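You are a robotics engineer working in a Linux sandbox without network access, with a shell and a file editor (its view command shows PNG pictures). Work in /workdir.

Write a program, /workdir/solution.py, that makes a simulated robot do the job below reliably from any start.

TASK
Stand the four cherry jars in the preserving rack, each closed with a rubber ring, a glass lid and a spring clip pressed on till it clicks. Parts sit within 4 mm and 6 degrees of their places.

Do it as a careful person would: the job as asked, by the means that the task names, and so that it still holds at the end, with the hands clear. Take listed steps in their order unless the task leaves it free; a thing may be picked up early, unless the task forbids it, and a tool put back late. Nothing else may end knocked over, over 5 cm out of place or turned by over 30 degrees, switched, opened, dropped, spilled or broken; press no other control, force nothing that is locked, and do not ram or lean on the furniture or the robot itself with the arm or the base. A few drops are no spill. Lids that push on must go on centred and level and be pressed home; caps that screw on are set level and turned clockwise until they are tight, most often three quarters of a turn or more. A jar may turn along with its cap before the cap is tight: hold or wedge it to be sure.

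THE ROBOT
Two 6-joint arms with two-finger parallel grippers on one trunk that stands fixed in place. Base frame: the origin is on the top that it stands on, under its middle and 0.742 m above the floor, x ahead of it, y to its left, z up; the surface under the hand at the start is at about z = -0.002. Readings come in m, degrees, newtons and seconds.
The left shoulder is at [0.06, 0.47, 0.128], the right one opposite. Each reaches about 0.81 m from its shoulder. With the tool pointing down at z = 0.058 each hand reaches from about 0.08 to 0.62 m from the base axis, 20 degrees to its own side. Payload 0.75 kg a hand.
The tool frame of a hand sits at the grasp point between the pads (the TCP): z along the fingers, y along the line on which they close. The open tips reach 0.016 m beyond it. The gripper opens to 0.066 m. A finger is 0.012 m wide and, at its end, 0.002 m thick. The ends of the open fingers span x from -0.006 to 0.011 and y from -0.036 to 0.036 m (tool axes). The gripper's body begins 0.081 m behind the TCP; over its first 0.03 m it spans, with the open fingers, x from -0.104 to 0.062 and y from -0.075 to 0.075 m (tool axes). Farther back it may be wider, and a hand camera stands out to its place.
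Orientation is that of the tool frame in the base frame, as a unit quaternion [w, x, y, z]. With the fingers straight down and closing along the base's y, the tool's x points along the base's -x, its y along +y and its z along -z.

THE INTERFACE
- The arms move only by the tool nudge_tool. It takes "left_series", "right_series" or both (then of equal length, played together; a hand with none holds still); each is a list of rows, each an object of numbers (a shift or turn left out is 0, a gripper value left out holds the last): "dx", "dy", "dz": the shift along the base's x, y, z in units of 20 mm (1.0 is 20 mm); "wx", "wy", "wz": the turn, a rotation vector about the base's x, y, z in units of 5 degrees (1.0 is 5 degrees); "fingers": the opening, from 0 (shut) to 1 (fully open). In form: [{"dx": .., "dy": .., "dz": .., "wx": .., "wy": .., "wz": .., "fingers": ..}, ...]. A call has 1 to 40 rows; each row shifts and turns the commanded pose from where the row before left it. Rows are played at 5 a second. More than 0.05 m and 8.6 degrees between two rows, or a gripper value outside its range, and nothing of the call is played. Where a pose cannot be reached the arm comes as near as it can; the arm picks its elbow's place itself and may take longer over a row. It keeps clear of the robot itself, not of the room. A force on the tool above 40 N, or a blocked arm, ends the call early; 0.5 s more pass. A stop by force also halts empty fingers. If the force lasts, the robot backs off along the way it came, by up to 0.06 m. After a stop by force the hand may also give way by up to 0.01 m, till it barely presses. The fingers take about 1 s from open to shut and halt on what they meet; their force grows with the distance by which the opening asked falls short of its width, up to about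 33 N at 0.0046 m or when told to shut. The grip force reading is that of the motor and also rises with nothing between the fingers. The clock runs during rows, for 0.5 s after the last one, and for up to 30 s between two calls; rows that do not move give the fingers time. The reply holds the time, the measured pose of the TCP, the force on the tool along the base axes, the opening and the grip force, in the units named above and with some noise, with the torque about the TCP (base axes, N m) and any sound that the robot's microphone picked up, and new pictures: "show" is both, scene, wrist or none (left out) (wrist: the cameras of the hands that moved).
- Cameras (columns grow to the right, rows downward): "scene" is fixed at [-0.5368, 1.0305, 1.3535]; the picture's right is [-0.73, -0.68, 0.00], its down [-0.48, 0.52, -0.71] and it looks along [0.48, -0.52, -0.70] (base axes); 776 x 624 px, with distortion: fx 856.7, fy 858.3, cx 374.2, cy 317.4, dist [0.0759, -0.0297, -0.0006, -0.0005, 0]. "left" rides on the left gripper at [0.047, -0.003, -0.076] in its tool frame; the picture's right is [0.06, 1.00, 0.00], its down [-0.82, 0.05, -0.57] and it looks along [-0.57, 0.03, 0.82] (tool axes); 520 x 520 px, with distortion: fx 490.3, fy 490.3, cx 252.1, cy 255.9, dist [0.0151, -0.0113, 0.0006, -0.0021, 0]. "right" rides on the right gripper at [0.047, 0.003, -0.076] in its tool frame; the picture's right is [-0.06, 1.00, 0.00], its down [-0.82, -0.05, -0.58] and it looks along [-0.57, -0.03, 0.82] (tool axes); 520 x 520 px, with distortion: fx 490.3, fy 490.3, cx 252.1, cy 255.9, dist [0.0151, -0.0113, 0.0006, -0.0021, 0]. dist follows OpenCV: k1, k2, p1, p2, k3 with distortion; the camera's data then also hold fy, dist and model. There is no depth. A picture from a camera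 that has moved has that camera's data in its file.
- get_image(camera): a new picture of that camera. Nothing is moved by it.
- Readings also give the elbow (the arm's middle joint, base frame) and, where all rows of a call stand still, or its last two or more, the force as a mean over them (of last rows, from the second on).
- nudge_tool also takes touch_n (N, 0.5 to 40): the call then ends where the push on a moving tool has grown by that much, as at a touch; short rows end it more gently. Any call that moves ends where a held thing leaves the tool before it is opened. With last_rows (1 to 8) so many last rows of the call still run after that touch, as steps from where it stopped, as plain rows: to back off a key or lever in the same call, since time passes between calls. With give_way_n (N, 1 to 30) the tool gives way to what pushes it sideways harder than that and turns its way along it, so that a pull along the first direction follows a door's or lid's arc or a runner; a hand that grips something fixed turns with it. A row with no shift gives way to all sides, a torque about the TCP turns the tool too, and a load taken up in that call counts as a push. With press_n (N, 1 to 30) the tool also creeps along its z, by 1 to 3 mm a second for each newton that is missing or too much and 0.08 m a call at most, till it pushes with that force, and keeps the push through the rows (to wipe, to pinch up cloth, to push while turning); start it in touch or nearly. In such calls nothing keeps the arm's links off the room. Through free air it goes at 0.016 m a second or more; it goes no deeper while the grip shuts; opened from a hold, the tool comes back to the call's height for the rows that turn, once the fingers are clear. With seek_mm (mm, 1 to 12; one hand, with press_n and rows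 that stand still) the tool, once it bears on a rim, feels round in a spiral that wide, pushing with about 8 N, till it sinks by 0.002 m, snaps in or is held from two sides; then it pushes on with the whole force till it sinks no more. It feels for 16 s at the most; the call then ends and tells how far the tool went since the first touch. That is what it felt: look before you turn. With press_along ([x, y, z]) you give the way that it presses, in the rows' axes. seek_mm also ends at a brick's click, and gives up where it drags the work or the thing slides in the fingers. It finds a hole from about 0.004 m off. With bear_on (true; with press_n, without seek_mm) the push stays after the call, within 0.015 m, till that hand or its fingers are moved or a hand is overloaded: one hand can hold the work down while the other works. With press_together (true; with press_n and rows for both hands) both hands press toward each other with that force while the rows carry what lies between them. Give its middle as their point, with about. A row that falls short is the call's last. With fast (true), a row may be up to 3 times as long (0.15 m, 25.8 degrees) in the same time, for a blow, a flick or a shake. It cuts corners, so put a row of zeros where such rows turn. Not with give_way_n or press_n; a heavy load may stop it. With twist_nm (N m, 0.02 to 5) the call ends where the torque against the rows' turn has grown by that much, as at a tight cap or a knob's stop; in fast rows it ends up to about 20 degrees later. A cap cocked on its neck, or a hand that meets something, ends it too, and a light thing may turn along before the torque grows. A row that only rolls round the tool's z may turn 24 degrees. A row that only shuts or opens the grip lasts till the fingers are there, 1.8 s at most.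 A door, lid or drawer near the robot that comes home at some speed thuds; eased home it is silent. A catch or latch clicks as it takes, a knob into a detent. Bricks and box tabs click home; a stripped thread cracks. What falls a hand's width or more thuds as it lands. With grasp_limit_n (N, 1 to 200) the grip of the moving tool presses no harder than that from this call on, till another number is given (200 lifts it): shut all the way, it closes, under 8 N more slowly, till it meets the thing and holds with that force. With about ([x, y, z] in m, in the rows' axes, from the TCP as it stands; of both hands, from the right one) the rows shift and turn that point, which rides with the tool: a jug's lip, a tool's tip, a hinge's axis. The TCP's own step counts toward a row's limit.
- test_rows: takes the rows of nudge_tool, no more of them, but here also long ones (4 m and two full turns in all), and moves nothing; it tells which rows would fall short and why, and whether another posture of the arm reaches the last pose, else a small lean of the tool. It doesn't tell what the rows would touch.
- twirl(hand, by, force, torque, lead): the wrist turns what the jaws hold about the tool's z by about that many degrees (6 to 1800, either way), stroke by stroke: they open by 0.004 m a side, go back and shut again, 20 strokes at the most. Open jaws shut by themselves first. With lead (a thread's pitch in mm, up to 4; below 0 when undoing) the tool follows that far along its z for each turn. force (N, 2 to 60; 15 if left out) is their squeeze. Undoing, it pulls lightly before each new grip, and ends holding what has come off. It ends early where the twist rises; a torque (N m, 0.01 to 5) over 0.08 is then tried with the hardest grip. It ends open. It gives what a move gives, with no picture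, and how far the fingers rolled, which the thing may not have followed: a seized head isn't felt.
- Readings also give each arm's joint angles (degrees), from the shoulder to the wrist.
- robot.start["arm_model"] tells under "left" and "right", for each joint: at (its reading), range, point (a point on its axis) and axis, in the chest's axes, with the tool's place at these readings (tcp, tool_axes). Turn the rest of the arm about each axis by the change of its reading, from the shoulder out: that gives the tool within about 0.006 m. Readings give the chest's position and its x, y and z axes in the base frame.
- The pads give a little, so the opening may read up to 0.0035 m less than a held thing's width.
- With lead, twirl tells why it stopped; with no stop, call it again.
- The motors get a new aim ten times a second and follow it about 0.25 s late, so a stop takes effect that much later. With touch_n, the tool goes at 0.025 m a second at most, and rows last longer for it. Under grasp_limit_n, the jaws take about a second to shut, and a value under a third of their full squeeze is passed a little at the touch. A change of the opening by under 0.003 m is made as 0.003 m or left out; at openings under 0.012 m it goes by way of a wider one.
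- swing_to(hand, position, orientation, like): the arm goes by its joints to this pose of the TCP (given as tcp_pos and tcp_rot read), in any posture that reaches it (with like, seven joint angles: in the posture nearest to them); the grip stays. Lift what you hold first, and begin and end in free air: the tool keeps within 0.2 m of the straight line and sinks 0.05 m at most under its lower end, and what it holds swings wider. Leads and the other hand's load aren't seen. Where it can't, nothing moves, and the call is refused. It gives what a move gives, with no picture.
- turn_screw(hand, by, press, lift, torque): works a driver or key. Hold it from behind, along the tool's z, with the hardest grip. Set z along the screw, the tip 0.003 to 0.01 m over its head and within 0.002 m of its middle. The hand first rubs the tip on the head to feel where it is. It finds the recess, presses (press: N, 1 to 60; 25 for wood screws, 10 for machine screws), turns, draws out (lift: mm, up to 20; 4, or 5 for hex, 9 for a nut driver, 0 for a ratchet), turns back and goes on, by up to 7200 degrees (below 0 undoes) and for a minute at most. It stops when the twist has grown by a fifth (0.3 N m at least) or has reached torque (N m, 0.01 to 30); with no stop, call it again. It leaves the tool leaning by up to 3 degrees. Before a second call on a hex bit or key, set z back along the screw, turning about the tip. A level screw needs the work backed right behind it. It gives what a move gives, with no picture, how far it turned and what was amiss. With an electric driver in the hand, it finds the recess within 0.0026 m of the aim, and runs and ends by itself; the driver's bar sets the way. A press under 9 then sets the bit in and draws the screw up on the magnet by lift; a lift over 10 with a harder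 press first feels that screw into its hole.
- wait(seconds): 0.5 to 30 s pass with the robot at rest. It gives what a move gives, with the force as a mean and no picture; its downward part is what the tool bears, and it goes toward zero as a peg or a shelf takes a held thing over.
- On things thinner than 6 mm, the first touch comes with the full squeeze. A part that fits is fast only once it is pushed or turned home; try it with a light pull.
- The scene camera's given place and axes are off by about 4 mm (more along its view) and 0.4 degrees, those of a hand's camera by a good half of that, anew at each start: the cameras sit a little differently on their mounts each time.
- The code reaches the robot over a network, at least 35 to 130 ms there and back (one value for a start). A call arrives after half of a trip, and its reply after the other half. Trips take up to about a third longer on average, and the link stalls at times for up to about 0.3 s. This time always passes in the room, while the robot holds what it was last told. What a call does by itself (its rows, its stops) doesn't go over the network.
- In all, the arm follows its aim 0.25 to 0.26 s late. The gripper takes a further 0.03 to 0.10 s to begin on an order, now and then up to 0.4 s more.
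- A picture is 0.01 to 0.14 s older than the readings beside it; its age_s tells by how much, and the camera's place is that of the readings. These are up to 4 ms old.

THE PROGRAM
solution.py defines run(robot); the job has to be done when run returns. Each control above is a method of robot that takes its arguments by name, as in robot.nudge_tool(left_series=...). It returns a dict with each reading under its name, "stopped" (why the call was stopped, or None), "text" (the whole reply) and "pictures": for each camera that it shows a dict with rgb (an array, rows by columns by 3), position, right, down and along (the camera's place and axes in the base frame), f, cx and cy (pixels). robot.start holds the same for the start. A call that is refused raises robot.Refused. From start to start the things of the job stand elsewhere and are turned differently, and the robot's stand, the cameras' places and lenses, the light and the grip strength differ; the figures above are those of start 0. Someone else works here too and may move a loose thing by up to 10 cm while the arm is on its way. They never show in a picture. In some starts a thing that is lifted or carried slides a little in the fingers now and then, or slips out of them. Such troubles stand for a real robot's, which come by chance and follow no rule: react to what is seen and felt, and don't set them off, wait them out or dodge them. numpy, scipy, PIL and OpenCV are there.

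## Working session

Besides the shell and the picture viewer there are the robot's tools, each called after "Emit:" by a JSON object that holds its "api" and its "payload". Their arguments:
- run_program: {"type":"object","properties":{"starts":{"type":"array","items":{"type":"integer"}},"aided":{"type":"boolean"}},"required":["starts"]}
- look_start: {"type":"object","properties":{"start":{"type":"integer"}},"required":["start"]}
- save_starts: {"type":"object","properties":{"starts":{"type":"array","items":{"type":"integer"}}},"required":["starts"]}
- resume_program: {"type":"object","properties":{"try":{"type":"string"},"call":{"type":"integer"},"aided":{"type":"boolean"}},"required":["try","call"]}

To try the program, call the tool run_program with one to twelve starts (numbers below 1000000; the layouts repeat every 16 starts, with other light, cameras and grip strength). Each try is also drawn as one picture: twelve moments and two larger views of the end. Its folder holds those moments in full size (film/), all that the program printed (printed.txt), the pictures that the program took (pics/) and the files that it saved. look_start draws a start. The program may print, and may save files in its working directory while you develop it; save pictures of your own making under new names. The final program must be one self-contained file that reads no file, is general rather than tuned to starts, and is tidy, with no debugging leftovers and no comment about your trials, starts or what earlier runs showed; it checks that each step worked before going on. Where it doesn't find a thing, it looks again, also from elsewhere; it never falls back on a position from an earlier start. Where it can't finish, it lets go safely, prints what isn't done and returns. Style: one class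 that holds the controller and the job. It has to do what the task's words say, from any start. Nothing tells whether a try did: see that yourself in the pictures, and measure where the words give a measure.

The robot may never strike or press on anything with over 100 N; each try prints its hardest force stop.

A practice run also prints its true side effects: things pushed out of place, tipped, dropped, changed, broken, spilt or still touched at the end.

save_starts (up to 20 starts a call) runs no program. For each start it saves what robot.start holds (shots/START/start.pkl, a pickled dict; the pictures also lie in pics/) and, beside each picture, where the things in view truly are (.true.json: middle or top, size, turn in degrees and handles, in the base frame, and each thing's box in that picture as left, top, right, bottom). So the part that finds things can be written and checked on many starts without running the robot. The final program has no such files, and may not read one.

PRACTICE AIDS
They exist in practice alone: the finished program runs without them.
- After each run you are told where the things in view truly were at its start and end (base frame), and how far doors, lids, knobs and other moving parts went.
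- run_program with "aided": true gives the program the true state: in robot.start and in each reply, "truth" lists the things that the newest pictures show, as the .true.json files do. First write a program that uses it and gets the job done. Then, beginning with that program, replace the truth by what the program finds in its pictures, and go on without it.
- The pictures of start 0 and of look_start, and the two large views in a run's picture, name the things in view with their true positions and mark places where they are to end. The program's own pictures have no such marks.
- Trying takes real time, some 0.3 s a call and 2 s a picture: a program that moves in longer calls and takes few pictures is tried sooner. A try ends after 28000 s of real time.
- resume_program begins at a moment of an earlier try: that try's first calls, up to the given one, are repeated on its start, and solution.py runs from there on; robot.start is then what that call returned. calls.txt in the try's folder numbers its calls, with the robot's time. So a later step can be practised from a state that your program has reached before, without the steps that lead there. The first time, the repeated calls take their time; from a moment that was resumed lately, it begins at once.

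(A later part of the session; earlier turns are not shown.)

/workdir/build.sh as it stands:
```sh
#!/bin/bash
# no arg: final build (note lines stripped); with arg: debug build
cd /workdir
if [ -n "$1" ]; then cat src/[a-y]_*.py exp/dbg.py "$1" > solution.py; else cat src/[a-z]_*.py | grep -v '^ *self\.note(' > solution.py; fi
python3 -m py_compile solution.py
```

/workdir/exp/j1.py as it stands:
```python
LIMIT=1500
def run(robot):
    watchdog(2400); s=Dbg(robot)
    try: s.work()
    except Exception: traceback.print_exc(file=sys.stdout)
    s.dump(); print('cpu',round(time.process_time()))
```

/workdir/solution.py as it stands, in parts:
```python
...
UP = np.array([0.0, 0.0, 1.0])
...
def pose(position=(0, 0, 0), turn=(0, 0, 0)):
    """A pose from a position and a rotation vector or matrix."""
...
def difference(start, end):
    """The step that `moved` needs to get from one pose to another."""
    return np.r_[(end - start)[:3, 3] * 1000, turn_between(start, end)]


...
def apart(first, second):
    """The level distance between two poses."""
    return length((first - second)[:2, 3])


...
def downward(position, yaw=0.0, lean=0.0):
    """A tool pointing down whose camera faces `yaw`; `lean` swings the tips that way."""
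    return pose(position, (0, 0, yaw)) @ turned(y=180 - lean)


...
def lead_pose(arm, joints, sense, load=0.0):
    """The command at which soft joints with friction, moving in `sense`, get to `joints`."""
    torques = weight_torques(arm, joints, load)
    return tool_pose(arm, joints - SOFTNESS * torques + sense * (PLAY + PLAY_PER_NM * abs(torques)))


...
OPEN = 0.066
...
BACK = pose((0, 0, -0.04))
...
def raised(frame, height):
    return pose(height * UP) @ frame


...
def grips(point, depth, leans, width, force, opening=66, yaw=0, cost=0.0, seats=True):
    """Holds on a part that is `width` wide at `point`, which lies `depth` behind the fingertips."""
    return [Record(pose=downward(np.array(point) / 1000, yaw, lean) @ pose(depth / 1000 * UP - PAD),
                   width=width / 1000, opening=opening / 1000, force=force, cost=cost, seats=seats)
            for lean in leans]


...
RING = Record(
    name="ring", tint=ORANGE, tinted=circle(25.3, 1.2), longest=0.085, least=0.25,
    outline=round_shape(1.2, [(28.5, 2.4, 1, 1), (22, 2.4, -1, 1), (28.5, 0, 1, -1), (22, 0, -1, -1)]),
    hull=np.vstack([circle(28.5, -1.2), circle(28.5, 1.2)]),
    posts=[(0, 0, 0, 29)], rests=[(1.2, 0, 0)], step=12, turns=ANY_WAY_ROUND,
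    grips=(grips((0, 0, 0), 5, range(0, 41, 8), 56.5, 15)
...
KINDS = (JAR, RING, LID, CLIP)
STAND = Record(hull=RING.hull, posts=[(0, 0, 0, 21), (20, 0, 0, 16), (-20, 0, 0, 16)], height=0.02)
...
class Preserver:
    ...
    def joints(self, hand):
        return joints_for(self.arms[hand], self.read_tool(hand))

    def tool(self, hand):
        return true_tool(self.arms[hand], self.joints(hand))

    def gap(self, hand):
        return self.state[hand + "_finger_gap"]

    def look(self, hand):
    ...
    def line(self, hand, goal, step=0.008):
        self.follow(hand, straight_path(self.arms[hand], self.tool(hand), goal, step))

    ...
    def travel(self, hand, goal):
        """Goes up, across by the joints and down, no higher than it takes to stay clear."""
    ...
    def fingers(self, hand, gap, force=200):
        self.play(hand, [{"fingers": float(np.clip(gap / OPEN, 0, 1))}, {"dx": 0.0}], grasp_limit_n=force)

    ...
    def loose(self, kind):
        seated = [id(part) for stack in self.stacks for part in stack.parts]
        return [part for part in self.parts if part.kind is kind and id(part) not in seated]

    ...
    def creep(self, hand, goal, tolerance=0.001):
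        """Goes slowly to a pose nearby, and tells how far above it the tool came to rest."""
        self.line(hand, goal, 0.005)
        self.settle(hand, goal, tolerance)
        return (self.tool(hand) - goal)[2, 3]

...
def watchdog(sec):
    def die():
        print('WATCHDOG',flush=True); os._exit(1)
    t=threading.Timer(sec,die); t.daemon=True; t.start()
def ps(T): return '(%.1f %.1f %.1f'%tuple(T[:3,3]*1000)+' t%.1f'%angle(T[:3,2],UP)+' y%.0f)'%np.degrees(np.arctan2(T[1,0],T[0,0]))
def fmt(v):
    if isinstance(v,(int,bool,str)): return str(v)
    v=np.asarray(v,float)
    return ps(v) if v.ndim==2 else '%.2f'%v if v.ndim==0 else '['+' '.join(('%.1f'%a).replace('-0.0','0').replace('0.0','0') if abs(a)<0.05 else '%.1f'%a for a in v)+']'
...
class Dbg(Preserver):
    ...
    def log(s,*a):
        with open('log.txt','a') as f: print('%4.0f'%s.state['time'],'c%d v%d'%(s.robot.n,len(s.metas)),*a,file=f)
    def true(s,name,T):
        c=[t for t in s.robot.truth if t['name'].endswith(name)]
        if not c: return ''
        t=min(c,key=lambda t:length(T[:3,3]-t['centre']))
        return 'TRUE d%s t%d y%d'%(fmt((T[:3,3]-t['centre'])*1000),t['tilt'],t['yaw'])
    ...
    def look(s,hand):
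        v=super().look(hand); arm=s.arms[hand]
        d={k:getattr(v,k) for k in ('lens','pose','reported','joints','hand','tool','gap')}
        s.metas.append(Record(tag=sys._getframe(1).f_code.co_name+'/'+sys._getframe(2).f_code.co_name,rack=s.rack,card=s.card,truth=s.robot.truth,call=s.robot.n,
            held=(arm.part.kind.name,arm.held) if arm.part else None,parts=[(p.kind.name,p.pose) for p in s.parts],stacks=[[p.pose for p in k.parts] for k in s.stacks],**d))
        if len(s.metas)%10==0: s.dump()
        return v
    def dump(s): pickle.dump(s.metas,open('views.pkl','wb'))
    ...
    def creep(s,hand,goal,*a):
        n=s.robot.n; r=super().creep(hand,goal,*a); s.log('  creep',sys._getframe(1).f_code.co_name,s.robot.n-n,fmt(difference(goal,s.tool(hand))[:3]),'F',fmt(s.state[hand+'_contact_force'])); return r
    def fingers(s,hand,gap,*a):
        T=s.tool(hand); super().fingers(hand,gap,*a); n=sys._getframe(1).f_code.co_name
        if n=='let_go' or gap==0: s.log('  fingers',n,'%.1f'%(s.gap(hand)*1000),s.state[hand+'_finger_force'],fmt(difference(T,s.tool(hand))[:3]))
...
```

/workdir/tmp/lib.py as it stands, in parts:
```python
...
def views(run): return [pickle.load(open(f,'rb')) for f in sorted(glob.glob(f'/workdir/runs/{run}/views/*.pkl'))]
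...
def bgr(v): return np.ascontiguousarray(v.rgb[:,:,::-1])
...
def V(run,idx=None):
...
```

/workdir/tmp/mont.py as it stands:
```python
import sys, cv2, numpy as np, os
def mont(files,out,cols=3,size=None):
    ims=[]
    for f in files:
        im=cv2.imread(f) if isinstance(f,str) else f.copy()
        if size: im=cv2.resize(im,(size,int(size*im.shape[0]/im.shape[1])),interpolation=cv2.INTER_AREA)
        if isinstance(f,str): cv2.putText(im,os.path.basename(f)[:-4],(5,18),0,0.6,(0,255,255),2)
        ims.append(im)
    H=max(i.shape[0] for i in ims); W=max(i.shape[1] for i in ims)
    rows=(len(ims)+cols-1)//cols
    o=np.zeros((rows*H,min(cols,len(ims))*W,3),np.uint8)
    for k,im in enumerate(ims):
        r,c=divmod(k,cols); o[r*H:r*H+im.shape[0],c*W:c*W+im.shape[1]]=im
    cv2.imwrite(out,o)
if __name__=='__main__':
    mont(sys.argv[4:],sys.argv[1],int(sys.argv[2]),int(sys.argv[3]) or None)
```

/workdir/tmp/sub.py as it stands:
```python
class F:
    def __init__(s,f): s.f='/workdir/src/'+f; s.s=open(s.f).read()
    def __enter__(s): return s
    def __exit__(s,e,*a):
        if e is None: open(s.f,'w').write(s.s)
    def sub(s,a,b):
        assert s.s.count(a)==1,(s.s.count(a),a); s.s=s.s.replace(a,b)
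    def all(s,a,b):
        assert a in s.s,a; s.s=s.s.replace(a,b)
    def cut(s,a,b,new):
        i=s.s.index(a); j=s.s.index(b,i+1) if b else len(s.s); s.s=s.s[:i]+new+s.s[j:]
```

Emit:
{"api": "run_program", "payload": {"starts": [7,1,9], "aided": true}}

```text
start 7: the program ran to its end; ended at 1555 s after 730 calls; force stops 0; side effects: none; picture: runs/011_start7/film.png
truly, at the start (base frame, m): preserving rack middle [0.357, -0.008, 0.056], turned -83.0 degrees; cherry jar middle [0.428, 0.193, 0.043], turned 15.0 degrees; rubber ring middle [0.254, -0.185, 0.024], turned -92.0 degrees; glass lid middle [0.462, -0.367, 0.013], turned -4.0 degrees; cherry jar middle [0.352, 0.416, 0.043], turned -162.0 degrees; rubber ring middle [0.25, -0.283, 0.024], turned -92.0 degrees; glass lid middle [0.353, -0.424, 0.013], turned 35.0 degrees; cherry jar middle [0.442, 0.402, 0.043], turned 171.0 degrees; rubber ring middle [0.246, -0.381, 0.024], turned -92.0 degrees; glass lid middle [0.454, -0.17, 0.013], turned 24.0 degrees; cherry jar middle [0.315, 0.193, 0.043], turned 93.0 degrees; rubber ring middle [0.349, -0.189, 0.024], turned -92.0 degrees; glass lid middle [0.298, -0.325, 0.013], turned 153.0 degrees; spring clip middle [0.12, 0.314, 0.006], turned -48.0 degrees; spring clip middle [0.098, 0.19, 0.006], turned 96.0 degrees; spring clip middle [0.243, 0.168, 0.021], turned -86.0 degrees
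truly, at the end (base frame, m): preserving rack middle [0.341, 0.006, 0.056], turned -83.0 degrees; cherry jar middle [0.305, -0.042, 0.043], turned 7.0 degrees; rubber ring middle [0.253, -0.186, 0.024], turned -92.0 degrees; glass lid middle [0.462, -0.367, 0.013], turned -4.0 degrees; cherry jar middle [0.294, 0.043, 0.043], turned 86.0 degrees; rubber ring middle [0.25, -0.284, 0.024], turned -92.0 degrees; glass lid middle [0.353, -0.424, 0.013], turned 35.0 degrees; cherry jar middle [0.379, 0.054, 0.043], turned 149.0 degrees; rubber ring middle [0.246, -0.381, 0.024], turned -92.0 degrees; glass lid middle [0.451, -0.172, 0.013], turned 24.0 degrees; cherry jar middle [0.39, -0.031, 0.043], turned 54.0 degrees; rubber ring middle [0.349, -0.184, 0.025], turned -84.0 degrees; glass lid middle [0.297, -0.325, 0.013], turned 153.0 degrees; spring clip middle [0.12, 0.314, 0.006], turned -48.0 degrees; spring clip middle [0.098, 0.19, 0.006], turned 96.0 degrees; spring clip middle [0.243, 0.168, 0.021], turned -86.0 degrees
385 s: a part does not sit in its place
408 s: a jar is not where it was seen
742 s: stopped in row 6 (right hand): the held thing left the tool; the commanded pose is now the measured one
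857 s: stopped in row 6 (right hand): the held thing left the tool; the commanded pose is now the measured one
970 s: stopped in row 5 (right hand): the held thing left the tool; the commanded pose is now the measured one
1082 s: stopped in row 6 (right hand): the held thing left the tool; the commanded pose is now the measured one
1201 s: stopped in row 6 (right hand): the held thing left the tool; the commanded pose is now the measured one
1317 s: stopped in row 5 (right hand): the held thing left the tool; the commanded pose is now the measured one
1431 s: stopped in row 5 (right hand): the held thing left the tool; the commanded pose is now the measured one
1548 s: stopped in row 6 (right hand): the held thing left the tool; the commanded pose is now the measured one
Jar 1: NOT DONE, it lacks ring, lid, clip, the click
Jar 2: NOT DONE, it lacks ring, lid, clip, the click
Jar 3: NOT DONE, it lacks ring, lid, clip, the click
Jar 4: NOT DONE, it lacks ring, lid, clip, the click
cpu 187

start 1: the program ran to its end; ended at 1518 s after 737 calls; force stops 0; side effects: none; picture: runs/011_start1/film.png
truly, at the start (base frame, m): preserving rack middle [0.336, 0.047, 0.051], turned -93.0 degrees; cherry jar middle [0.419, 0.205, 0.038], turned 54.0 degrees; rubber ring middle [0.174, -0.14, 0.019], turned -89.0 degrees; glass lid middle [0.411, -0.244, 0.008], turned -30.0 degrees; cherry jar middle [0.296, 0.441, 0.038], turned -26.0 degrees; rubber ring middle [0.175, -0.238, 0.019], turned -89.0 degrees; glass lid middle [0.283, -0.201, 0.008], turned 162.0 degrees; cherry jar middle [0.297, 0.309, 0.038], turned 174.0 degrees; rubber ring middle [0.176, -0.336, 0.019], turned -89.0 degrees; glass lid middle [0.364, -0.138, 0.008], turned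 -89.0 degrees; cherry jar middle [0.335, 0.207, 0.038], turned 86.0 degrees; rubber ring middle [0.269, -0.139, 0.019], turned -89.0 degrees; glass lid middle [0.344, -0.358, 0.008], turned 116.0 degrees; spring clip middle [0.201, 0.405, 0.009], turned -20.0 degrees; spring clip middle [0.031, 0.283, 0.001], turned -143.0 degrees; spring clip middle [0.212, 0.273, 0.009], turned 7.0 degrees
truly, at the end (base frame, m): preserving rack middle [0.336, 0.047, 0.051], turned -93.0 degrees; cherry jar middle [0.291, 0.007, 0.038], turned 50.0 degrees; rubber ring middle [0.174, -0.14, 0.019], turned -89.0 degrees; glass lid middle [0.411, -0.244, 0.008], turned -30.0 degrees; cherry jar middle [0.295, 0.094, 0.038], turned 165.0 degrees; rubber ring middle [0.175, -0.238, 0.019], turned -89.0 degrees; glass lid middle [0.283, -0.201, 0.008], turned 162.0 degrees; cherry jar middle [0.381, 0.089, 0.038], turned -39.0 degrees; rubber ring middle [0.176, -0.336, 0.019], turned -89.0 degrees; glass lid middle [0.364, -0.138, 0.008], turned -89.0 degrees; cherry jar middle [0.377, 0.003, 0.038], turned 173.0 degrees; rubber ring middle [0.271, -0.14, 0.019], turned -87.0 degrees; glass lid middle [0.344, -0.359, 0.008], turned 116.0 degrees; spring clip middle [0.201, 0.405, 0.009], turned -20.0 degrees; spring clip middle [0.031, 0.283, 0.001], turned -143.0 degrees; spring clip middle [0.212, 0.273, 0.009], turned 7.0 degrees
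407 s: stopped in row 6 (right hand): the held thing left the tool; the commanded pose is now the measured one
516 s: stopped in row 6 (right hand): the held thing left the tool; the commanded pose is now the measured one
628 s: stopped in row 6 (right hand): the held thing left the tool; the commanded pose is now the measured one
739 s: stopped in row 6 (right hand): the held thing left the tool; the commanded pose is now the measured one
846 s: stopped in row 6 (right hand): the held thing left the tool; the commanded pose is now the measured one
959 s: stopped in row 4 (right hand): the held thing left the tool; the commanded pose is now the measured one
1068 s: stopped in row 5 (right hand): the held thing left the tool; the commanded pose is now the measured one
1175 s: stopped in row 6 (right hand): the held thing left the tool; the commanded pose is now the measured one
1292 s: stopped in row 6 (right hand): the held thing left the tool; the commanded pose is now the measured one
1403 s: stopped in row 6 (right hand): the held thing left the tool; the commanded pose is now the measured one
1512 s: stopped in row 6 (right hand): the held thing left the tool; the commanded pose is now the measured one
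Jar 1: NOT DONE, it lacks ring, lid, clip, the click
Jar 2: NOT DONE, it lacks ring, lid, clip, the click
Jar 3: NOT DONE, it lacks ring, lid, clip, the click
Jar 4: NOT DONE, it lacks ring, lid, clip, the click
cpu 199

start 9: the program ran to its end; ended at 1581 s after 744 calls; force stops 1, the hardest at 41 N; side effects: none; picture: runs/011_start9/film.png
truly, at the start (base frame, m): preserving rack middle [0.334, 0.03, 0.056], turned -91.0 degrees; cherry jar middle [0.444, 0.179, 0.043], turned 9.0 degrees; rubber ring middle [0.246, -0.15, 0.024], turned -91.0 degrees; glass lid middle [0.44, -0.426, 0.005], turned -50.0 degrees; cherry jar middle [0.42, 0.312, 0.043], turned 3.0 degrees; rubber ring middle [0.245, -0.248, 0.024], turned -91.0 degrees; glass lid middle [0.353, -0.261, 0.013], turned -110.0 degrees; cherry jar middle [0.405, 0.514, 0.026], turned -13.0 degrees; rubber ring middle [0.244, -0.346, 0.024], turned -91.0 degrees; glass lid middle [0.403, -0.159, 0.013], turned -43.0 degrees; cherry jar middle [0.328, 0.21, 0.043], turned -97.0 degrees; rubber ring middle [0.341, -0.152, 0.024], turned -91.0 degrees; glass lid middle [0.328, -0.412, 0.01], turned -177.0 degrees; spring clip middle [0.231, 0.418, 0.014], turned 146.0 degrees; spring clip middle [0.231, 0.299, 0.014], turned 74.0 degrees; spring clip middle [0.146, 0.197, 0.006], turned -134.0 degrees
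truly, at the end (base frame, m): preserving rack middle [0.287, 0.032, 0.056], turned -88.0 degrees; cherry jar middle [0.28, 0.003, 0.07], turned -12.0 degrees; rubber ring middle [0.246, -0.15, 0.024], turned -91.0 degrees; glass lid middle [0.44, -0.426, 0.005], turned -50.0 degrees; cherry jar middle [0.246, -0.027, 0.044], turned -152.0 degrees; rubber ring middle [0.245, -0.248, 0.024], turned -91.0 degrees; glass lid middle [0.353, -0.261, 0.013], turned -110.0 degrees; cherry jar middle [0.321, -0.009, 0.104], turned 160.0 degrees; rubber ring middle [0.244, -0.346, 0.024], turned -91.0 degrees; glass lid middle [0.403, -0.159, 0.013], turned -43.0 degrees; cherry jar middle [0.343, -0.027, 0.047], turned 15.0 degrees; rubber ring middle [0.341, -0.152, 0.024], turned -91.0 degrees; glass lid middle [0.328, -0.412, 0.01], turned -177.0 degrees; spring clip middle [0.231, 0.418, 0.014], turned 146.0 degrees; spring clip middle [0.231, 0.299, 0.014], turned 74.0 degrees; spring clip middle [0.146, 0.197, 0.006], turned -134.0 degrees
288 s: a part does not sit in its place
298 s: a jar is not where it was seen
447 s: the jar does not go into its place
512 s: stopped in row 6 (left hand): the force on the tool passed its limit at 41 N (the readings are from after the stop); the commanded pose is now the measured one
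625 s: a jar is not where it was seen
728 s: a jar is not where it was seen
883 s: the jar has slipped out
1044 s: the jar has slipped out
1122 s: no jar is to be seen
1212 s: no jar is to be seen
1305 s: no jar is to be seen
1398 s: no jar is to be seen
1489 s: no jar is to be seen
1581 s: no jar is to be seen
Jar 1: NOT DONE, it lacks jar, ring, lid, clip, the click
Jar 2: NOT DONE, it lacks jar, ring, lid, clip, the click
Jar 3: NOT DONE, it lacks jar, ring, lid, clip, the click
Jar 4: NOT DONE, it lacks jar, ring, lid, clip, the click
cpu 288
```

```bash
cd /workdir; head -85 runs/011_start1/log.txt | cut -c1-190
```

```text
 101 c47 v21 cal 21 [0.4 0.4 0.5 0.5 0.6 0.6] 3.53 (336.0 42.1 1.8 t0.0 y-3)
 172 c87 v41 rack share=0.37 step=[-0.1 0.5 0 0 0 0] 
 172 c87 v41 survey jar 0.35@298,437/0 0.28@336,202/0 0.24@299,305/1 0.19@420,200/0 0.03@458,177/85 
 172 c87 v41 survey ring 0.62@172,-339/2 0.58@172,-143/1 0.54@267,-143/2 0.51@172,-242/1 
 172 c87 v41 survey lid 0.46@340,-363/0 0.42@362,-143/0 0.38@280,-205/0 0.30@408,-249/0 
 172 c87 v41 survey clip 0.31@205,402/94 0.27@278,510/90 0.24@214,270/93 0.20@33,279/92 0.17@154,-545/2 0.09@142,564/89 
 200 c91 v43 rack share=0.38 step=[0.2 -0.2 0 0 0 -0.1] 
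 208 c95 v45 locate jar score=0.17 frame=(336.5 202.2 37.6 t0.5 y-0) TRUE d[1.5 -4.8 -0.4] t0 y86
 208 c95 v45 plan jar left 7 cost=[0.1 0.1 0] goals=1 frame=(376.6 -2.9 38.3 t0.0 y87) 
 216 c97 v46 pre share=0.51 step=[0 0.1 0 0 0 0] 
 218 c98 v46   creep take 1 [0.1 0.1 1.0] F [0.3 0 1.9]
 219 c99 v46   creep take 1 [-0.7 0.4 0.5] F [-0.6 -0.2 1.0]
 221 c100 v46   fingers take 56.3 33.3 [0 -0.2 -0.3]
 229 c103 v47 held share=0.50 step=[-0.5 0.1 -0.4 -0.1 -0.3 0] before=0.48 step0=[-0.4 0.1 -0.3 0 -0.1 0] 
 229 c104 v48 rack share=0.29 step=[-0.1 -1.1 0 0 0 0.1] 
 231 c105 v48   creep put_on 1 [0 0.7 0.8] F [1.0 -1.6 -0.1]
 233 c106 v48   creep put_on 1 [-0.2 0.6 0.6] F [0.4 -0.2 -0.7]
 234 c107 v48   fingers let_go 66.0 0.1 [0.1 -0.4 -1.1]
 242 c112 v50 rack share=0.39 step=[-0.3 0 0 0 0 -0.1] 
 242 c112 v50 sits jar share=0.34 score=0.10 off=[0.5 -0.2 0] frame=(376.2 -2.4 38.2 t0.0 y87) TRUE d[-0.8 -5.4 0.2] t0 y173
 250 c116 v52 locate jar score=0.11 frame=(420.4 199.6 38.0 t0.4 y-0) TRUE d[1.4 -5.4 0] t0 y54
 250 c116 v52 plan jar left 6 cost=[0 0 0] goals=1 frame=(290.4 2.1 38.3 t0.0 y87) 
 258 c118 v53 pre share=0.55 step=[-0.1 0 0 0 0 0] 
 259 c119 v53   creep take 1 [0.3 0.1 1.8] F [-0.6 0.1 2.2]
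 261 c120 v53   creep take 1 [-0.1 0 1.7] F [1.3 -0.4 1.9]
 262 c121 v53   fingers take 57.0 33.1 [-0.1 -0.2 -1.1]
 269 c124 v54 held share=0.58 step=[-0.2 -0.2 0 -0.2 -0.2 0] before=0.57 step0=[-0.1 -0.2 0 -0.1 -0.1 0] 
 269 c125 v55 rack share=0.22 step=[-0.2 -0.1 0 0 0 0.9] 
 271 c126 v55   creep put_on 1 [0.7 0 1.1] F [-0.5 -0.7 -0.3]
 273 c127 v55   creep put_on 1 [-0.1 0.5 0.7] F [-0.1 -0.5 -0.4]
 274 c128 v55   fingers let_go 66.0 0.0 [0.4 -0.4 -0.8]
 284 c133 v57 rack share=0.37 step=[0 0.3 0 0 0 -0.3] 
 284 c133 v57 sits jar share=0.35 score=0.09 off=[0.6 -0.3 0.1] frame=(376.3 -2.2 38.0 t0.1 y86) TRUE d[-0.7 -5.2 0] t0 y173
 284 c133 v57 sits jar share=0.41 score=0.18 off=[0.4 -0.3 0.1] frame=(290.1 3.0 38.1 t0.1 y86) TRUE d[-0.9 -4.0 0.1] t0 y50
 293 c137 v59 locate jar score=0.18 frame=(298.5 304.5 37.7 t0.5 y-0) TRUE d[1.5 -4.5 -0.3] t0 y174
 293 c137 v59 plan jar left 6 cost=[0 0 0] goals=1 frame=(381.5 83.1 38.3 t0.0 y86) 
 298 c139 v60 pre share=0.56 step=[0.1 0.1 0 0 0 0] 
 300 c140 v60   creep take 1 [0 0.5 0.8] F [-1.8 -0.5 0.9]
 302 c141 v60   creep take 1 [-0.1 0.3 0.6] F [0 0.1 2.1]
 303 c142 v60   fingers take 57.0 33.2 [-0.1 0 -0.2]
 311 c145 v61 held share=0.48 step=[-0.1 -0.1 -0.5 -0.3 -0.3 0] before=0.45 step0=[0 -0.2 -0.3 -0.1 0 0] 
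 311 c146 v62 rack share=0.29 step=[-0.1 -0.6 0 0 0 -0.1] 
 314 c148 v62   creep put_on 2 [-0.2 0.3 -0.3] F [0.5 -0.5 -1.7]
 315 c149 v62   creep put_on 1 [-0.3 0.8 0.6] F [0.2 -0.6 -0.5]
 316 c150 v62   fingers let_go 66.0 0.1 [0.3 -0.6 -0.9]
 326 c155 v64 rack share=0.36 step=[-0.1 -0.3 0 0 0 0.1] 
 326 c155 v64 sits jar share=0.39 score=0.18 off=[1.0 -0.1 0.6] frame=(381.4 83.8 38.2 t0.6 y86) TRUE d[0.4 -5.2 0.2] t0 y-39
 326 c155 v64 sits jar share=0.34 score=0.08 off=[0.6 -0.3 0.2] frame=(376.2 -2.4 38.1 t0.2 y86) TRUE d[-0.8 -5.4 0.1] t0 y173
 326 c155 v64 sits jar share=0.40 score=0.18 off=[0.4 -0.3 0.1] frame=(290.0 2.7 38.0 t0.1 y86) TRUE d[-1.0 -4.3 0] t0 y50
 336 c159 v66 locate jar score=0.18 frame=(298.2 436.7 38.0 t0.4 y0) TRUE d[2.2 -4.3 0] t0 y-26
 336 c159 v66 plan jar left 6 cost=[0 0 0] goals=1 frame=(295.5 88.1 38.3 t0.0 y86) 
 341 c161 v67 pre share=0.61 step=[0.2 0 0 0 0 0] 
 343 c162 v67   creep take 1 [-1.0 -0.1 1.5] F [0.2 -0.6 1.3]
 344 c163 v67   creep take 1 [-0.3 0 1.8] F [0.2 -1.0 1.9]
 346 c164 v67   fingers take 56.8 32.9 [-0.2 0.1 -0.3]
 356 c167 v68 held share=0.59 step=[-0.1 0 0 -0.1 -0.3 0] before=0.58 step0=[0 -0.1 -0.1 0 -0.1 0] 
 356 c168 v69 rack share=0.27 step=[0 0.1 0 0 0 0.1] 
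 358 c170 v69   creep put_on 2 [-0.3 0.6 -0.5] F [0.2 0.5 0.2]
 360 c171 v69   creep put_on 1 [-0.4 0.4 1.9] F [1.1 -0.4 0.3]
 361 c172 v69   fingers let_go 66.0 0.1 [0 0 -0.2]
 372 c177 v71 rack share=0.36 step=[0.1 0 0 0 0 0] 
 372 c177 v71 sits jar share=0.40 score=0.19 off=[1.3 0.1 0.3] frame=(381.3 84.2 38.4 t0.3 y86) TRUE d[0.3 -4.8 0.4] t0 y-39
 372 c177 v71 sits jar share=0.33 score=0.08 off=[0.8 0 0.1] frame=(376.2 -2.2 38.3 t0.1 y86) TRUE d[-0.8 -5.2 0.3] t0 y173
 372 c177 v71 sits jar share=0.40 score=0.21 off=[1.6 0.1 0.6] frame=(294.8 89.5 38.5 t0.6 y86) TRUE d[-0.2 -4.5 0.5] t0 y165
 372 c177 v71 sits jar share=0.41 score=0.18 off=[0.6 -0.1 0.2] frame=(290.1 2.8 38.2 t0.2 y86) TRUE d[-0.9 -4.2 0.2] t0 y50
 386 c182 v73 rack share=0.38 step=[0.2 -0.2 0 0 0 0] 
 386 c182 v73 sits jar share=0.32 score=0.06 off=[1.5 -0.3 0.3] frame=(381.8 84.2 38.0 t0.3 y87) TRUE d[0.8 -4.8 0] t0 y-39
 386 c182 v73 sits jar share=0.40 score=0.14 off=[0.7 -0.4 0.5] frame=(376.4 -2.5 37.9 t0.5 y87) TRUE d[-0.6 -5.5 -0.1] t0 y173
 386 c182 v73 sits jar share=0.39 score=0.11 off=[1.4 -0.2 0.2] frame=(295.1 89.2 38.1 t0.2 y87) TRUE d[0.1 -4.8 0.1] t0 y165
 386 c182 v73 sits jar share=0.44 score=0.25 off=[0.7 -0.6 0.2] frame=(290.3 2.8 37.8 t0.2 y87) TRUE d[-0.7 -4.2 -0.2] t0 y50
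 394 c186 v75 locate ring score=0.54 frame=(266.9 -143.5 18.6 t1.3 y0) TRUE d[-2.1 -4.5 -0.4] t0 y-89
 394 c186 v75 plan ring right 3 cost=[3.0 0.9 0] goals=1 frame=(381.8 84.2 67.0 t0.0 y87) 
 400 c188 v76 pre share=0.65 step=[0.1 0.2 0 0 0 0] 
 402 c189 v76   creep take 1 [0.8 0.5 0.7] F [-0.2 0.6 1.0]
 403 c190 v76   creep take 1 [0.6 0.3 0.9] F [0.3 0.9 1.0]
 405 c191 v76   fingers take 56.1 15.9 [1.1 -0.4 -0.5]
 407 c192 v76   TEXT right line take (268.2 -143.6 52.1 t155.0 y149) ['stopped in row 6 (right hand): the held thing left the tool; the commanded pose is now the measured one']
 407 c192 v76 TROUBLE stopped in row 6 (right hand): the held thing left the tool; the commanded pose is now the measured one 
 484 c236 v96 rack share=0.28 step=[-0.2 0 0 0 0 0.1] 
 484 c236 v96 survey jar 
 484 c236 v96 survey ring 0.57@172,-340/4 0.53@269,-144/2 0.52@172,-144/1 0.48@172,-242/1 
 484 c236 v96 survey lid 0.42@339,-363/0 0.42@362,-144/0 0.36@280,-206/0 0.31@408,-249/0 
 484 c236 v96 survey clip 0.33@206,401/91 0.27@277,510/90 0.24@35,281/93 0.19@216,266/89 0.14@185,-600/179 0.13@147,-629/89 
 503 c240 v98 locate ring score=0.51 frame=(268.8 -144.3 20.4 t3.1 y0) TRUE d[-2.2 -4.3 -0.6] t3 y-86
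 503 c240 v98 plan ring right 3 cost=[3.1 1.7 0] goals=1 frame=(381.5 84.3 67.0 t0.0 y87) 
```

```bash
cd /workdir/tmp && grep -A6 "plan ring" ../runs/011_start1/log.txt | grep "plan\|fingers\|TEXT" | cut -c1-130 | head -24; python3 -c "
from lib import *
v=V('011_start1',[74,75,76,72,73,99]); mont([bgr(x) for x in v],'m.png',3)"; sed -n 189,194p ../runs/011_start1/calls.txt
```

```text
 394 c186 v75 plan ring right 3 cost=[3.0 0.9 0] goals=1 frame=(381.8 84.2 67.0 t0.0 y87) 
 405 c191 v76   fingers take 56.1 15.9 [1.1 -0.4 -0.5]
 407 c192 v76   TEXT right line take (268.2 -143.6 52.1 t155.0 y149) ['stopped in row 6 (right hand): the held thing left the tool
 503 c240 v98 plan ring right 3 cost=[3.1 1.7 0] goals=1 frame=(381.5 84.3 67.0 t0.0 y87) 
 514 c245 v99   fingers take 55.8 12.7 [0.2 -0.9 -1.9]
 516 c246 v99   TEXT right line take (269.0 -145.2 51.3 t158.8 y150) ['stopped in row 6 (right hand): the held thing left the tool
 615 c294 v121 plan ring right 3 cost=[4.3 2.4 0] goals=1 frame=(381.4 84.2 67.0 t0.0 y87) 
 626 c299 v122   fingers take 55.8 12.3 [0.8 -0.3 -0.8]
 628 c300 v122   TEXT right line take (267.2 -147.0 52.6 t157.8 y147) ['stopped in row 6 (right hand): the held thing left the too
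 726 c348 v144 plan ring right 3 cost=[4.7 2.3 0] goals=1 frame=(381.5 84.2 67.0 t0.0 y87) 
 737 c353 v145   fingers take 56.2 12.6 [0.4 -1.0 -1.5]
 739 c354 v145   TEXT right line take (267.2 -146.3 48.8 t155.4 y149) ['stopped in row 6 (right hand): the held thing left the too
 833 c402 v167 plan ring right 5 cost=[4.3 3.0 0] goals=1 frame=(381.6 84.2 67.0 t0.0 y87) 
 844 c407 v168   fingers take 55.8 12.7 [1.0 -0.3 -0.6]
 846 c408 v168   TEXT right line take (263.7 -144.3 50.9 t139.6 y149) ['stopped in row 6 (right hand): the held thing left the too
 946 c456 v190 plan ring right 3 cost=[3.2 3.9 0] goals=1 frame=(381.5 84.0 67.0 t0.0 y87) 
 958 c463 v191   fingers take 55.7 16.1 [0.5 0.9 1.1]
 959 c464 v191   TEXT right line take (267.3 -142.4 47.3 t157.2 y-29) ['stopped in row 4 (right hand): the held thing left the too
1056 c512 v213 plan ring right 3 cost=[3.9 2.6 0] goals=1 frame=(381.6 84.2 67.0 t0.0 y87) 
1067 c517 v214   fingers take 55.9 13.5 [-0.7 0.3 -0.3]
1068 c518 v214   TEXT right line take (266.8 -143.0 49.0 t155.7 y-30) ['stopped in row 5 (right hand): the held thing left the too
1163 c566 v236 plan ring right 4 cost=[6.0 5.7 0] goals=1 frame=(381.6 84.3 67.0 t0.0 y87) 
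1173 c571 v237   fingers take 56.5 16.3 [-0.6 0.4 -0.5]
1175 c572 v237   TEXT right line take (267.3 -136.3 51.5 t149.3 y-21) ['stopped in row 6 (right hand): the held thing left the too
189 401.8 s nudge_tool
190 403.2 s nudge_tool
191 405.0 s nudge_tool
192 407.2 s nudge_tool
193 408.6 s nudge_tool
194 410.4 s nudge_tool
```

View /workdir/tmp/m.png

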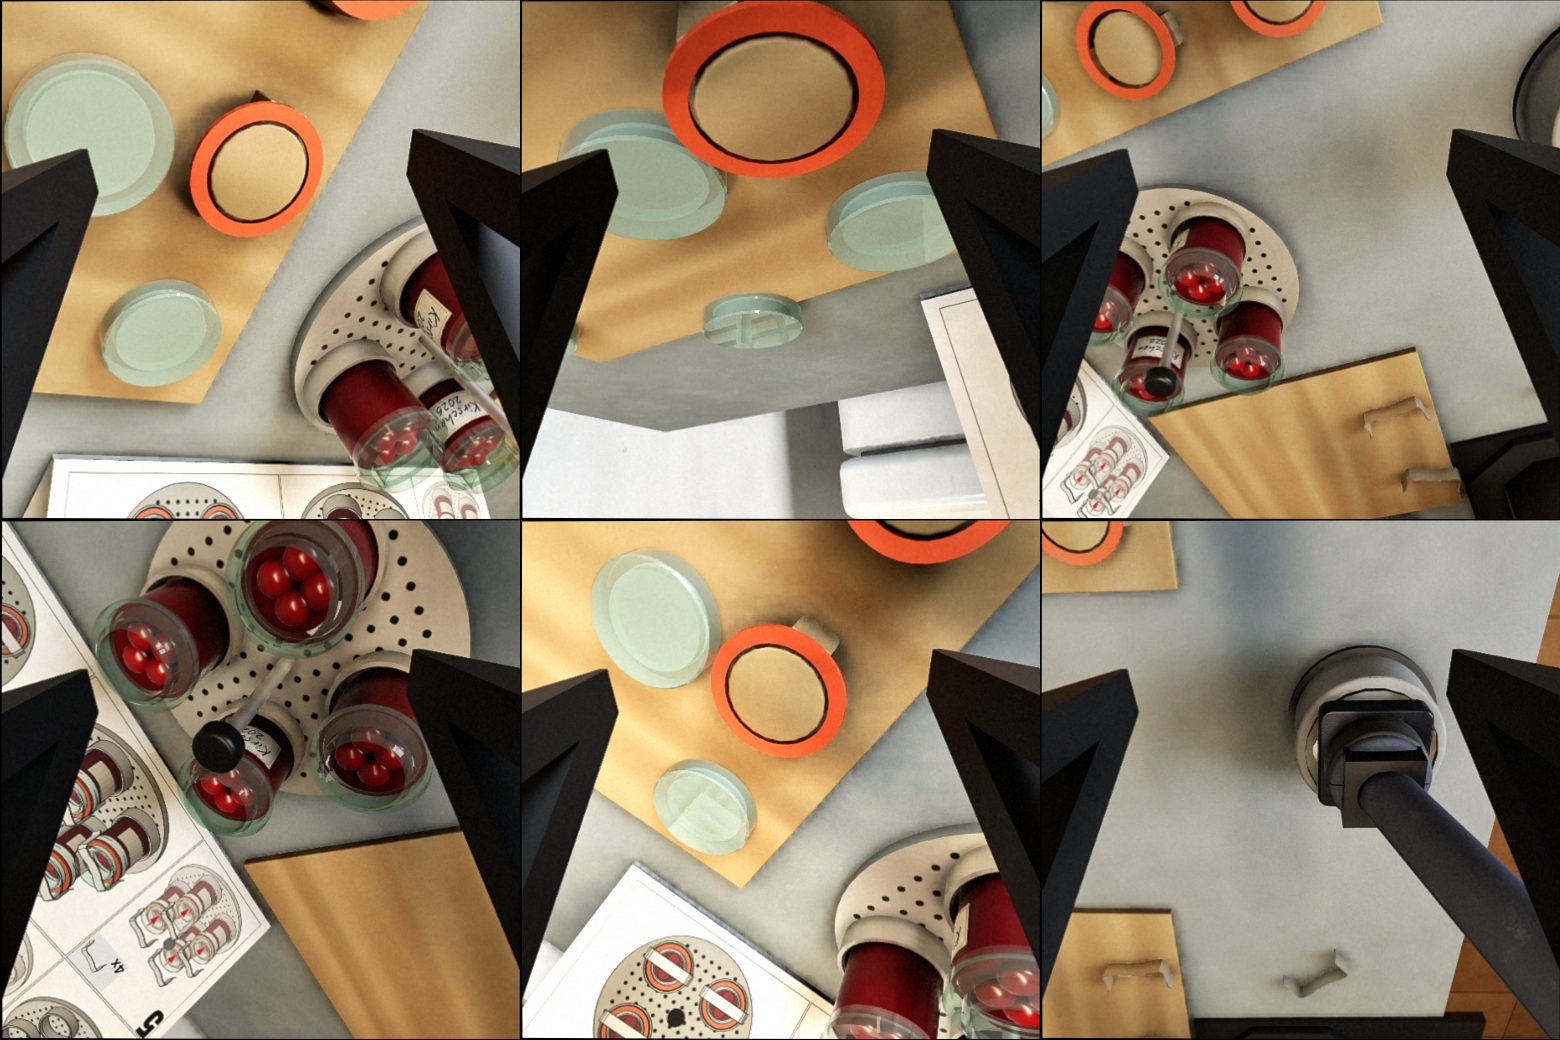

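```bash
cd /workdir && cat > mkres.py <<'E'
# usage: mkres.py RUN VIEW exp/file.py  -> builds solution.py with resumed(robot) holding the state at that view
import sys,pickle,base64,subprocess
run,n,f=sys.argv[1:]; d=f'/workdir/runs/{run}'
m=pickle.load(open(d+'/views.pkl','rb'))[int(n)]; arms,_=pickle.load(open(d+'/cal.pkl','rb')); m.truth=None
b=base64.b64encode(pickle.dumps((arms,m))).decode()
open('/workdir/exp/_r.py','w').write('''
import base64
def resumed(robot):
    s=Dbg(robot); s.state=robot.wait(seconds=0.5); arms,m=pickle.loads(base64.b64decode("%s"))
    s.rack,s.card=m.rack,m.card; K={k.name:k for k in KINDS}
    s.parts=[Record(kind=K[n],pose=T,rank=apart(T,s.rack)) for n,T in m.parts]
    for k,ps_ in zip(s.stacks,m.stacks): k.parts=[p for T in ps_ for p in s.parts if np.array_equal(p.pose,T)]; k.clicked=len(k.parts)==4
    s.stands=[Record(kind=STAND,pose=pose(p.pose[:3,3])) for p in s.loose(RING)]; s.surveys=1; s.astray=False
    for h,a in s.arms.items():
        a.__dict__.update(arms[h].__dict__); a.command=lead_pose(a,s.joints(h),a.sense); a.parked=h!=m.hand
    pickle.dump((arms,s.rack),open('cal.pkl','wb'))
    return s
'''%b+open(f).read())
subprocess.run(['/workdir/build.sh','exp/_r.py']); print('call',m.call,m.tag)
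E
cat > exp/k1.py <<'E'
LIMIT=1e9
def run(robot):
    watchdog(600); s=resumed(robot); h='right'; part=min(s.loose(RING),key=lambda p:p.rank); c=part.pose[:3,3]
    s.travel(h,downward(c+0.07*UP,0,0))
    s.travel('left',downward(c+(-0.075,0.06,0.005),-40,55)); s.log(ps(s.tool('left')))
    for depth,force,lean in ((5,15,0),(11,200,0)):
        g=pose(c)@grips((0,0,0),depth,(lean,),56.5,force)[0].pose
        s.fingers(h,OPEN); s.travel(h,g@BACK); s.creep(h,g); s.fingers(h,0,force); s.look(h); s.look('left')
        try:
            for k in range(1,7):
                s.line(h,raised(g,0.003*k)); s.look(h); s.log(k,fmt(difference(g,s.tool(h))),s.gap(h),s.state[h+'_contact_force'],s.true('ring',pose(c))); s.look('left')
            s.creep(h,g)
        except RuntimeError as e: s.log(e)
        s.fingers(h,OPEN); s.line(h,g@BACK)
    s.dump()
E
python3 mkres.py 011_start1 75 exp/k1.py
```

```text
call 188 take/advance
```

Emit:
{"api": "resume_program", "payload": {"try": "011_start1", "call": 188, "aided": true}}

```text
start 1: the program ran to its end; ended at 447 s after 47 calls; force stops 0; side effects: cherries ring1 is still touched; picture: runs/012_start1/film.png
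truly, at the start (base frame, m): preserving rack middle [0.336, 0.047, 0.051], turned -93.0 degrees; cherry jar middle [0.419, 0.205, 0.038], turned 54.0 degrees; rubber ring middle [0.174, -0.14, 0.019], turned -89.0 degrees; glass lid middle [0.411, -0.244, 0.008], turned -30.0 degrees; cherry jar middle [0.296, 0.441, 0.038], turned -26.0 degrees; rubber ring middle [0.175, -0.238, 0.019], turned -89.0 degrees; glass lid middle [0.283, -0.201, 0.008], turned 162.0 degrees; cherry jar middle [0.297, 0.309, 0.038], turned 174.0 degrees; rubber ring middle [0.176, -0.336, 0.019], turned -89.0 degrees; glass lid middle [0.364, -0.138, 0.008], turned -89.0 degrees; cherry jar middle [0.335, 0.207, 0.038], turned 86.0 degrees; rubber ring middle [0.269, -0.139, 0.019], turned -89.0 degrees; glass lid middle [0.344, -0.358, 0.008], turned 116.0 degrees; spring clip middle [0.201, 0.405, 0.009], turned -20.0 degrees; spring clip middle [0.031, 0.283, 0.001], turned -143.0 degrees; spring clip middle [0.212, 0.273, 0.009], turned 7.0 degrees
truly, at the end (base frame, m): preserving rack middle [0.336, 0.047, 0.051], turned -93.0 degrees; cherry jar middle [0.291, 0.007, 0.038], turned 50.0 degrees; rubber ring middle [0.172, -0.143, 0.019], turned -91.0 degrees; glass lid middle [0.411, -0.241, 0.008], turned -29.0 degrees; cherry jar middle [0.295, 0.094, 0.038], turned 165.0 degrees; rubber ring middle [0.175, -0.239, 0.019], turned -89.0 degrees; glass lid middle [0.282, -0.203, 0.008], turned 163.0 degrees; cherry jar middle [0.381, 0.089, 0.038], turned -39.0 degrees; rubber ring middle [0.177, -0.337, 0.019], turned -89.0 degrees; glass lid middle [0.363, -0.137, 0.008], turned -89.0 degrees; cherry jar middle [0.377, 0.003, 0.038], turned 173.0 degrees; rubber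 ring middle [0.27, -0.121, 0.016], turned -92.0 degrees; glass lid middle [0.344, -0.357, 0.008], turned 117.0 degrees; spring clip middle [0.201, 0.405, 0.009], turned -20.0 degrees; spring clip middle [0.031, 0.283, 0.001], turned -143.0 degrees; spring clip middle [0.212, 0.273, 0.009], turned 7.0 degrees
```

```bash
cd /workdir/tmp; cut -c1-170 ../runs/012_start1/log.txt; python3 -c "
from lib import *
v=V('012_start1'); print(len(v)); mont([bgr(x) for x in v[:20]],'m.png',6,300)"
```

```text
 412 c4 v0 (191.8 -83.3 26.1 t124.7 y140)
 417 c7 v0   creep run 1 [0.6 0.4 0.3] F [0.3 0.6 0.6]
 418 c8 v0   fingers run 56.5 16.0 [-0.3 -0.3 -1.5]
 420 c12 v3 1 [-0.8 -0.4 2.9 0 0 0] 0.0553 [-1.7, 0.2, -2.7] TRUE d[-1.1 -4.5 -2.4] t1 y-91
 422 c14 v4   TEXT right line run (271.1 -143.7 37.8 t179.9 y-180) ['stopped in row 1 (right hand): the held thing left the tool; the commanded pose is now the measured o
 422 c14 v4 stopped in row 1 (right hand): the held thing left the tool; the commanded pose is now the measured one
 431 c20 v4   creep run 1 [0.5 0.7 0.8] F [1.4 1.6 1.7]
 433 c21 v4   fingers run 40.7 32.9 [0.3 -1.1 -1.5]
 434 c25 v7 1 [0 -0.4 0 -0.2 0.1 0.3] 0.0407 [-0.3, -1.7, -8.6] TRUE d[-1.1 -17.5 1.6] t29 y-101
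 435 c28 v9 2 [-0.8 -1.2 0.7 -0.4 0.3 0.2] 0.0407 [-0.1, 0.0, -8.3] TRUE d[-0.1 -17.5 1.6] t29 y-101
 436 c31 v11 3 [-1.3 -1.6 1.6 -0.7 0.6 0.1] 0.0407 [0.1, -1.4, -9.2] TRUE d[-0.1 -16.5 0.6] t29 y-101
 438 c34 v13 4 [-1.3 -1.6 4.5 -0.6 0.6 0.1] 0.0407 [0.3, -0.7, -10.0] TRUE d[-0.1 -16.5 -2.4] t28 y-101
 439 c37 v15 5 [-1.2 -1.4 7.6 -0.6 0.5 0] 0.0408 [0.3, -0.6, -9.8] TRUE d[-0.1 -16.5 -5.4] t27 y-101
 440 c40 v17 6 [-1.6 -1.9 8.1 -0.9 0.7 0] 0.0409 [0.6, -0.1, -12.5] TRUE d[0.9 -15.5 -6.4] t27 y-101
 443 c44 v18   creep run 3 [-0.8 -0.3 0.5] F [-3.4 -5.0 16.7]
count mismatch 19 18
18
```

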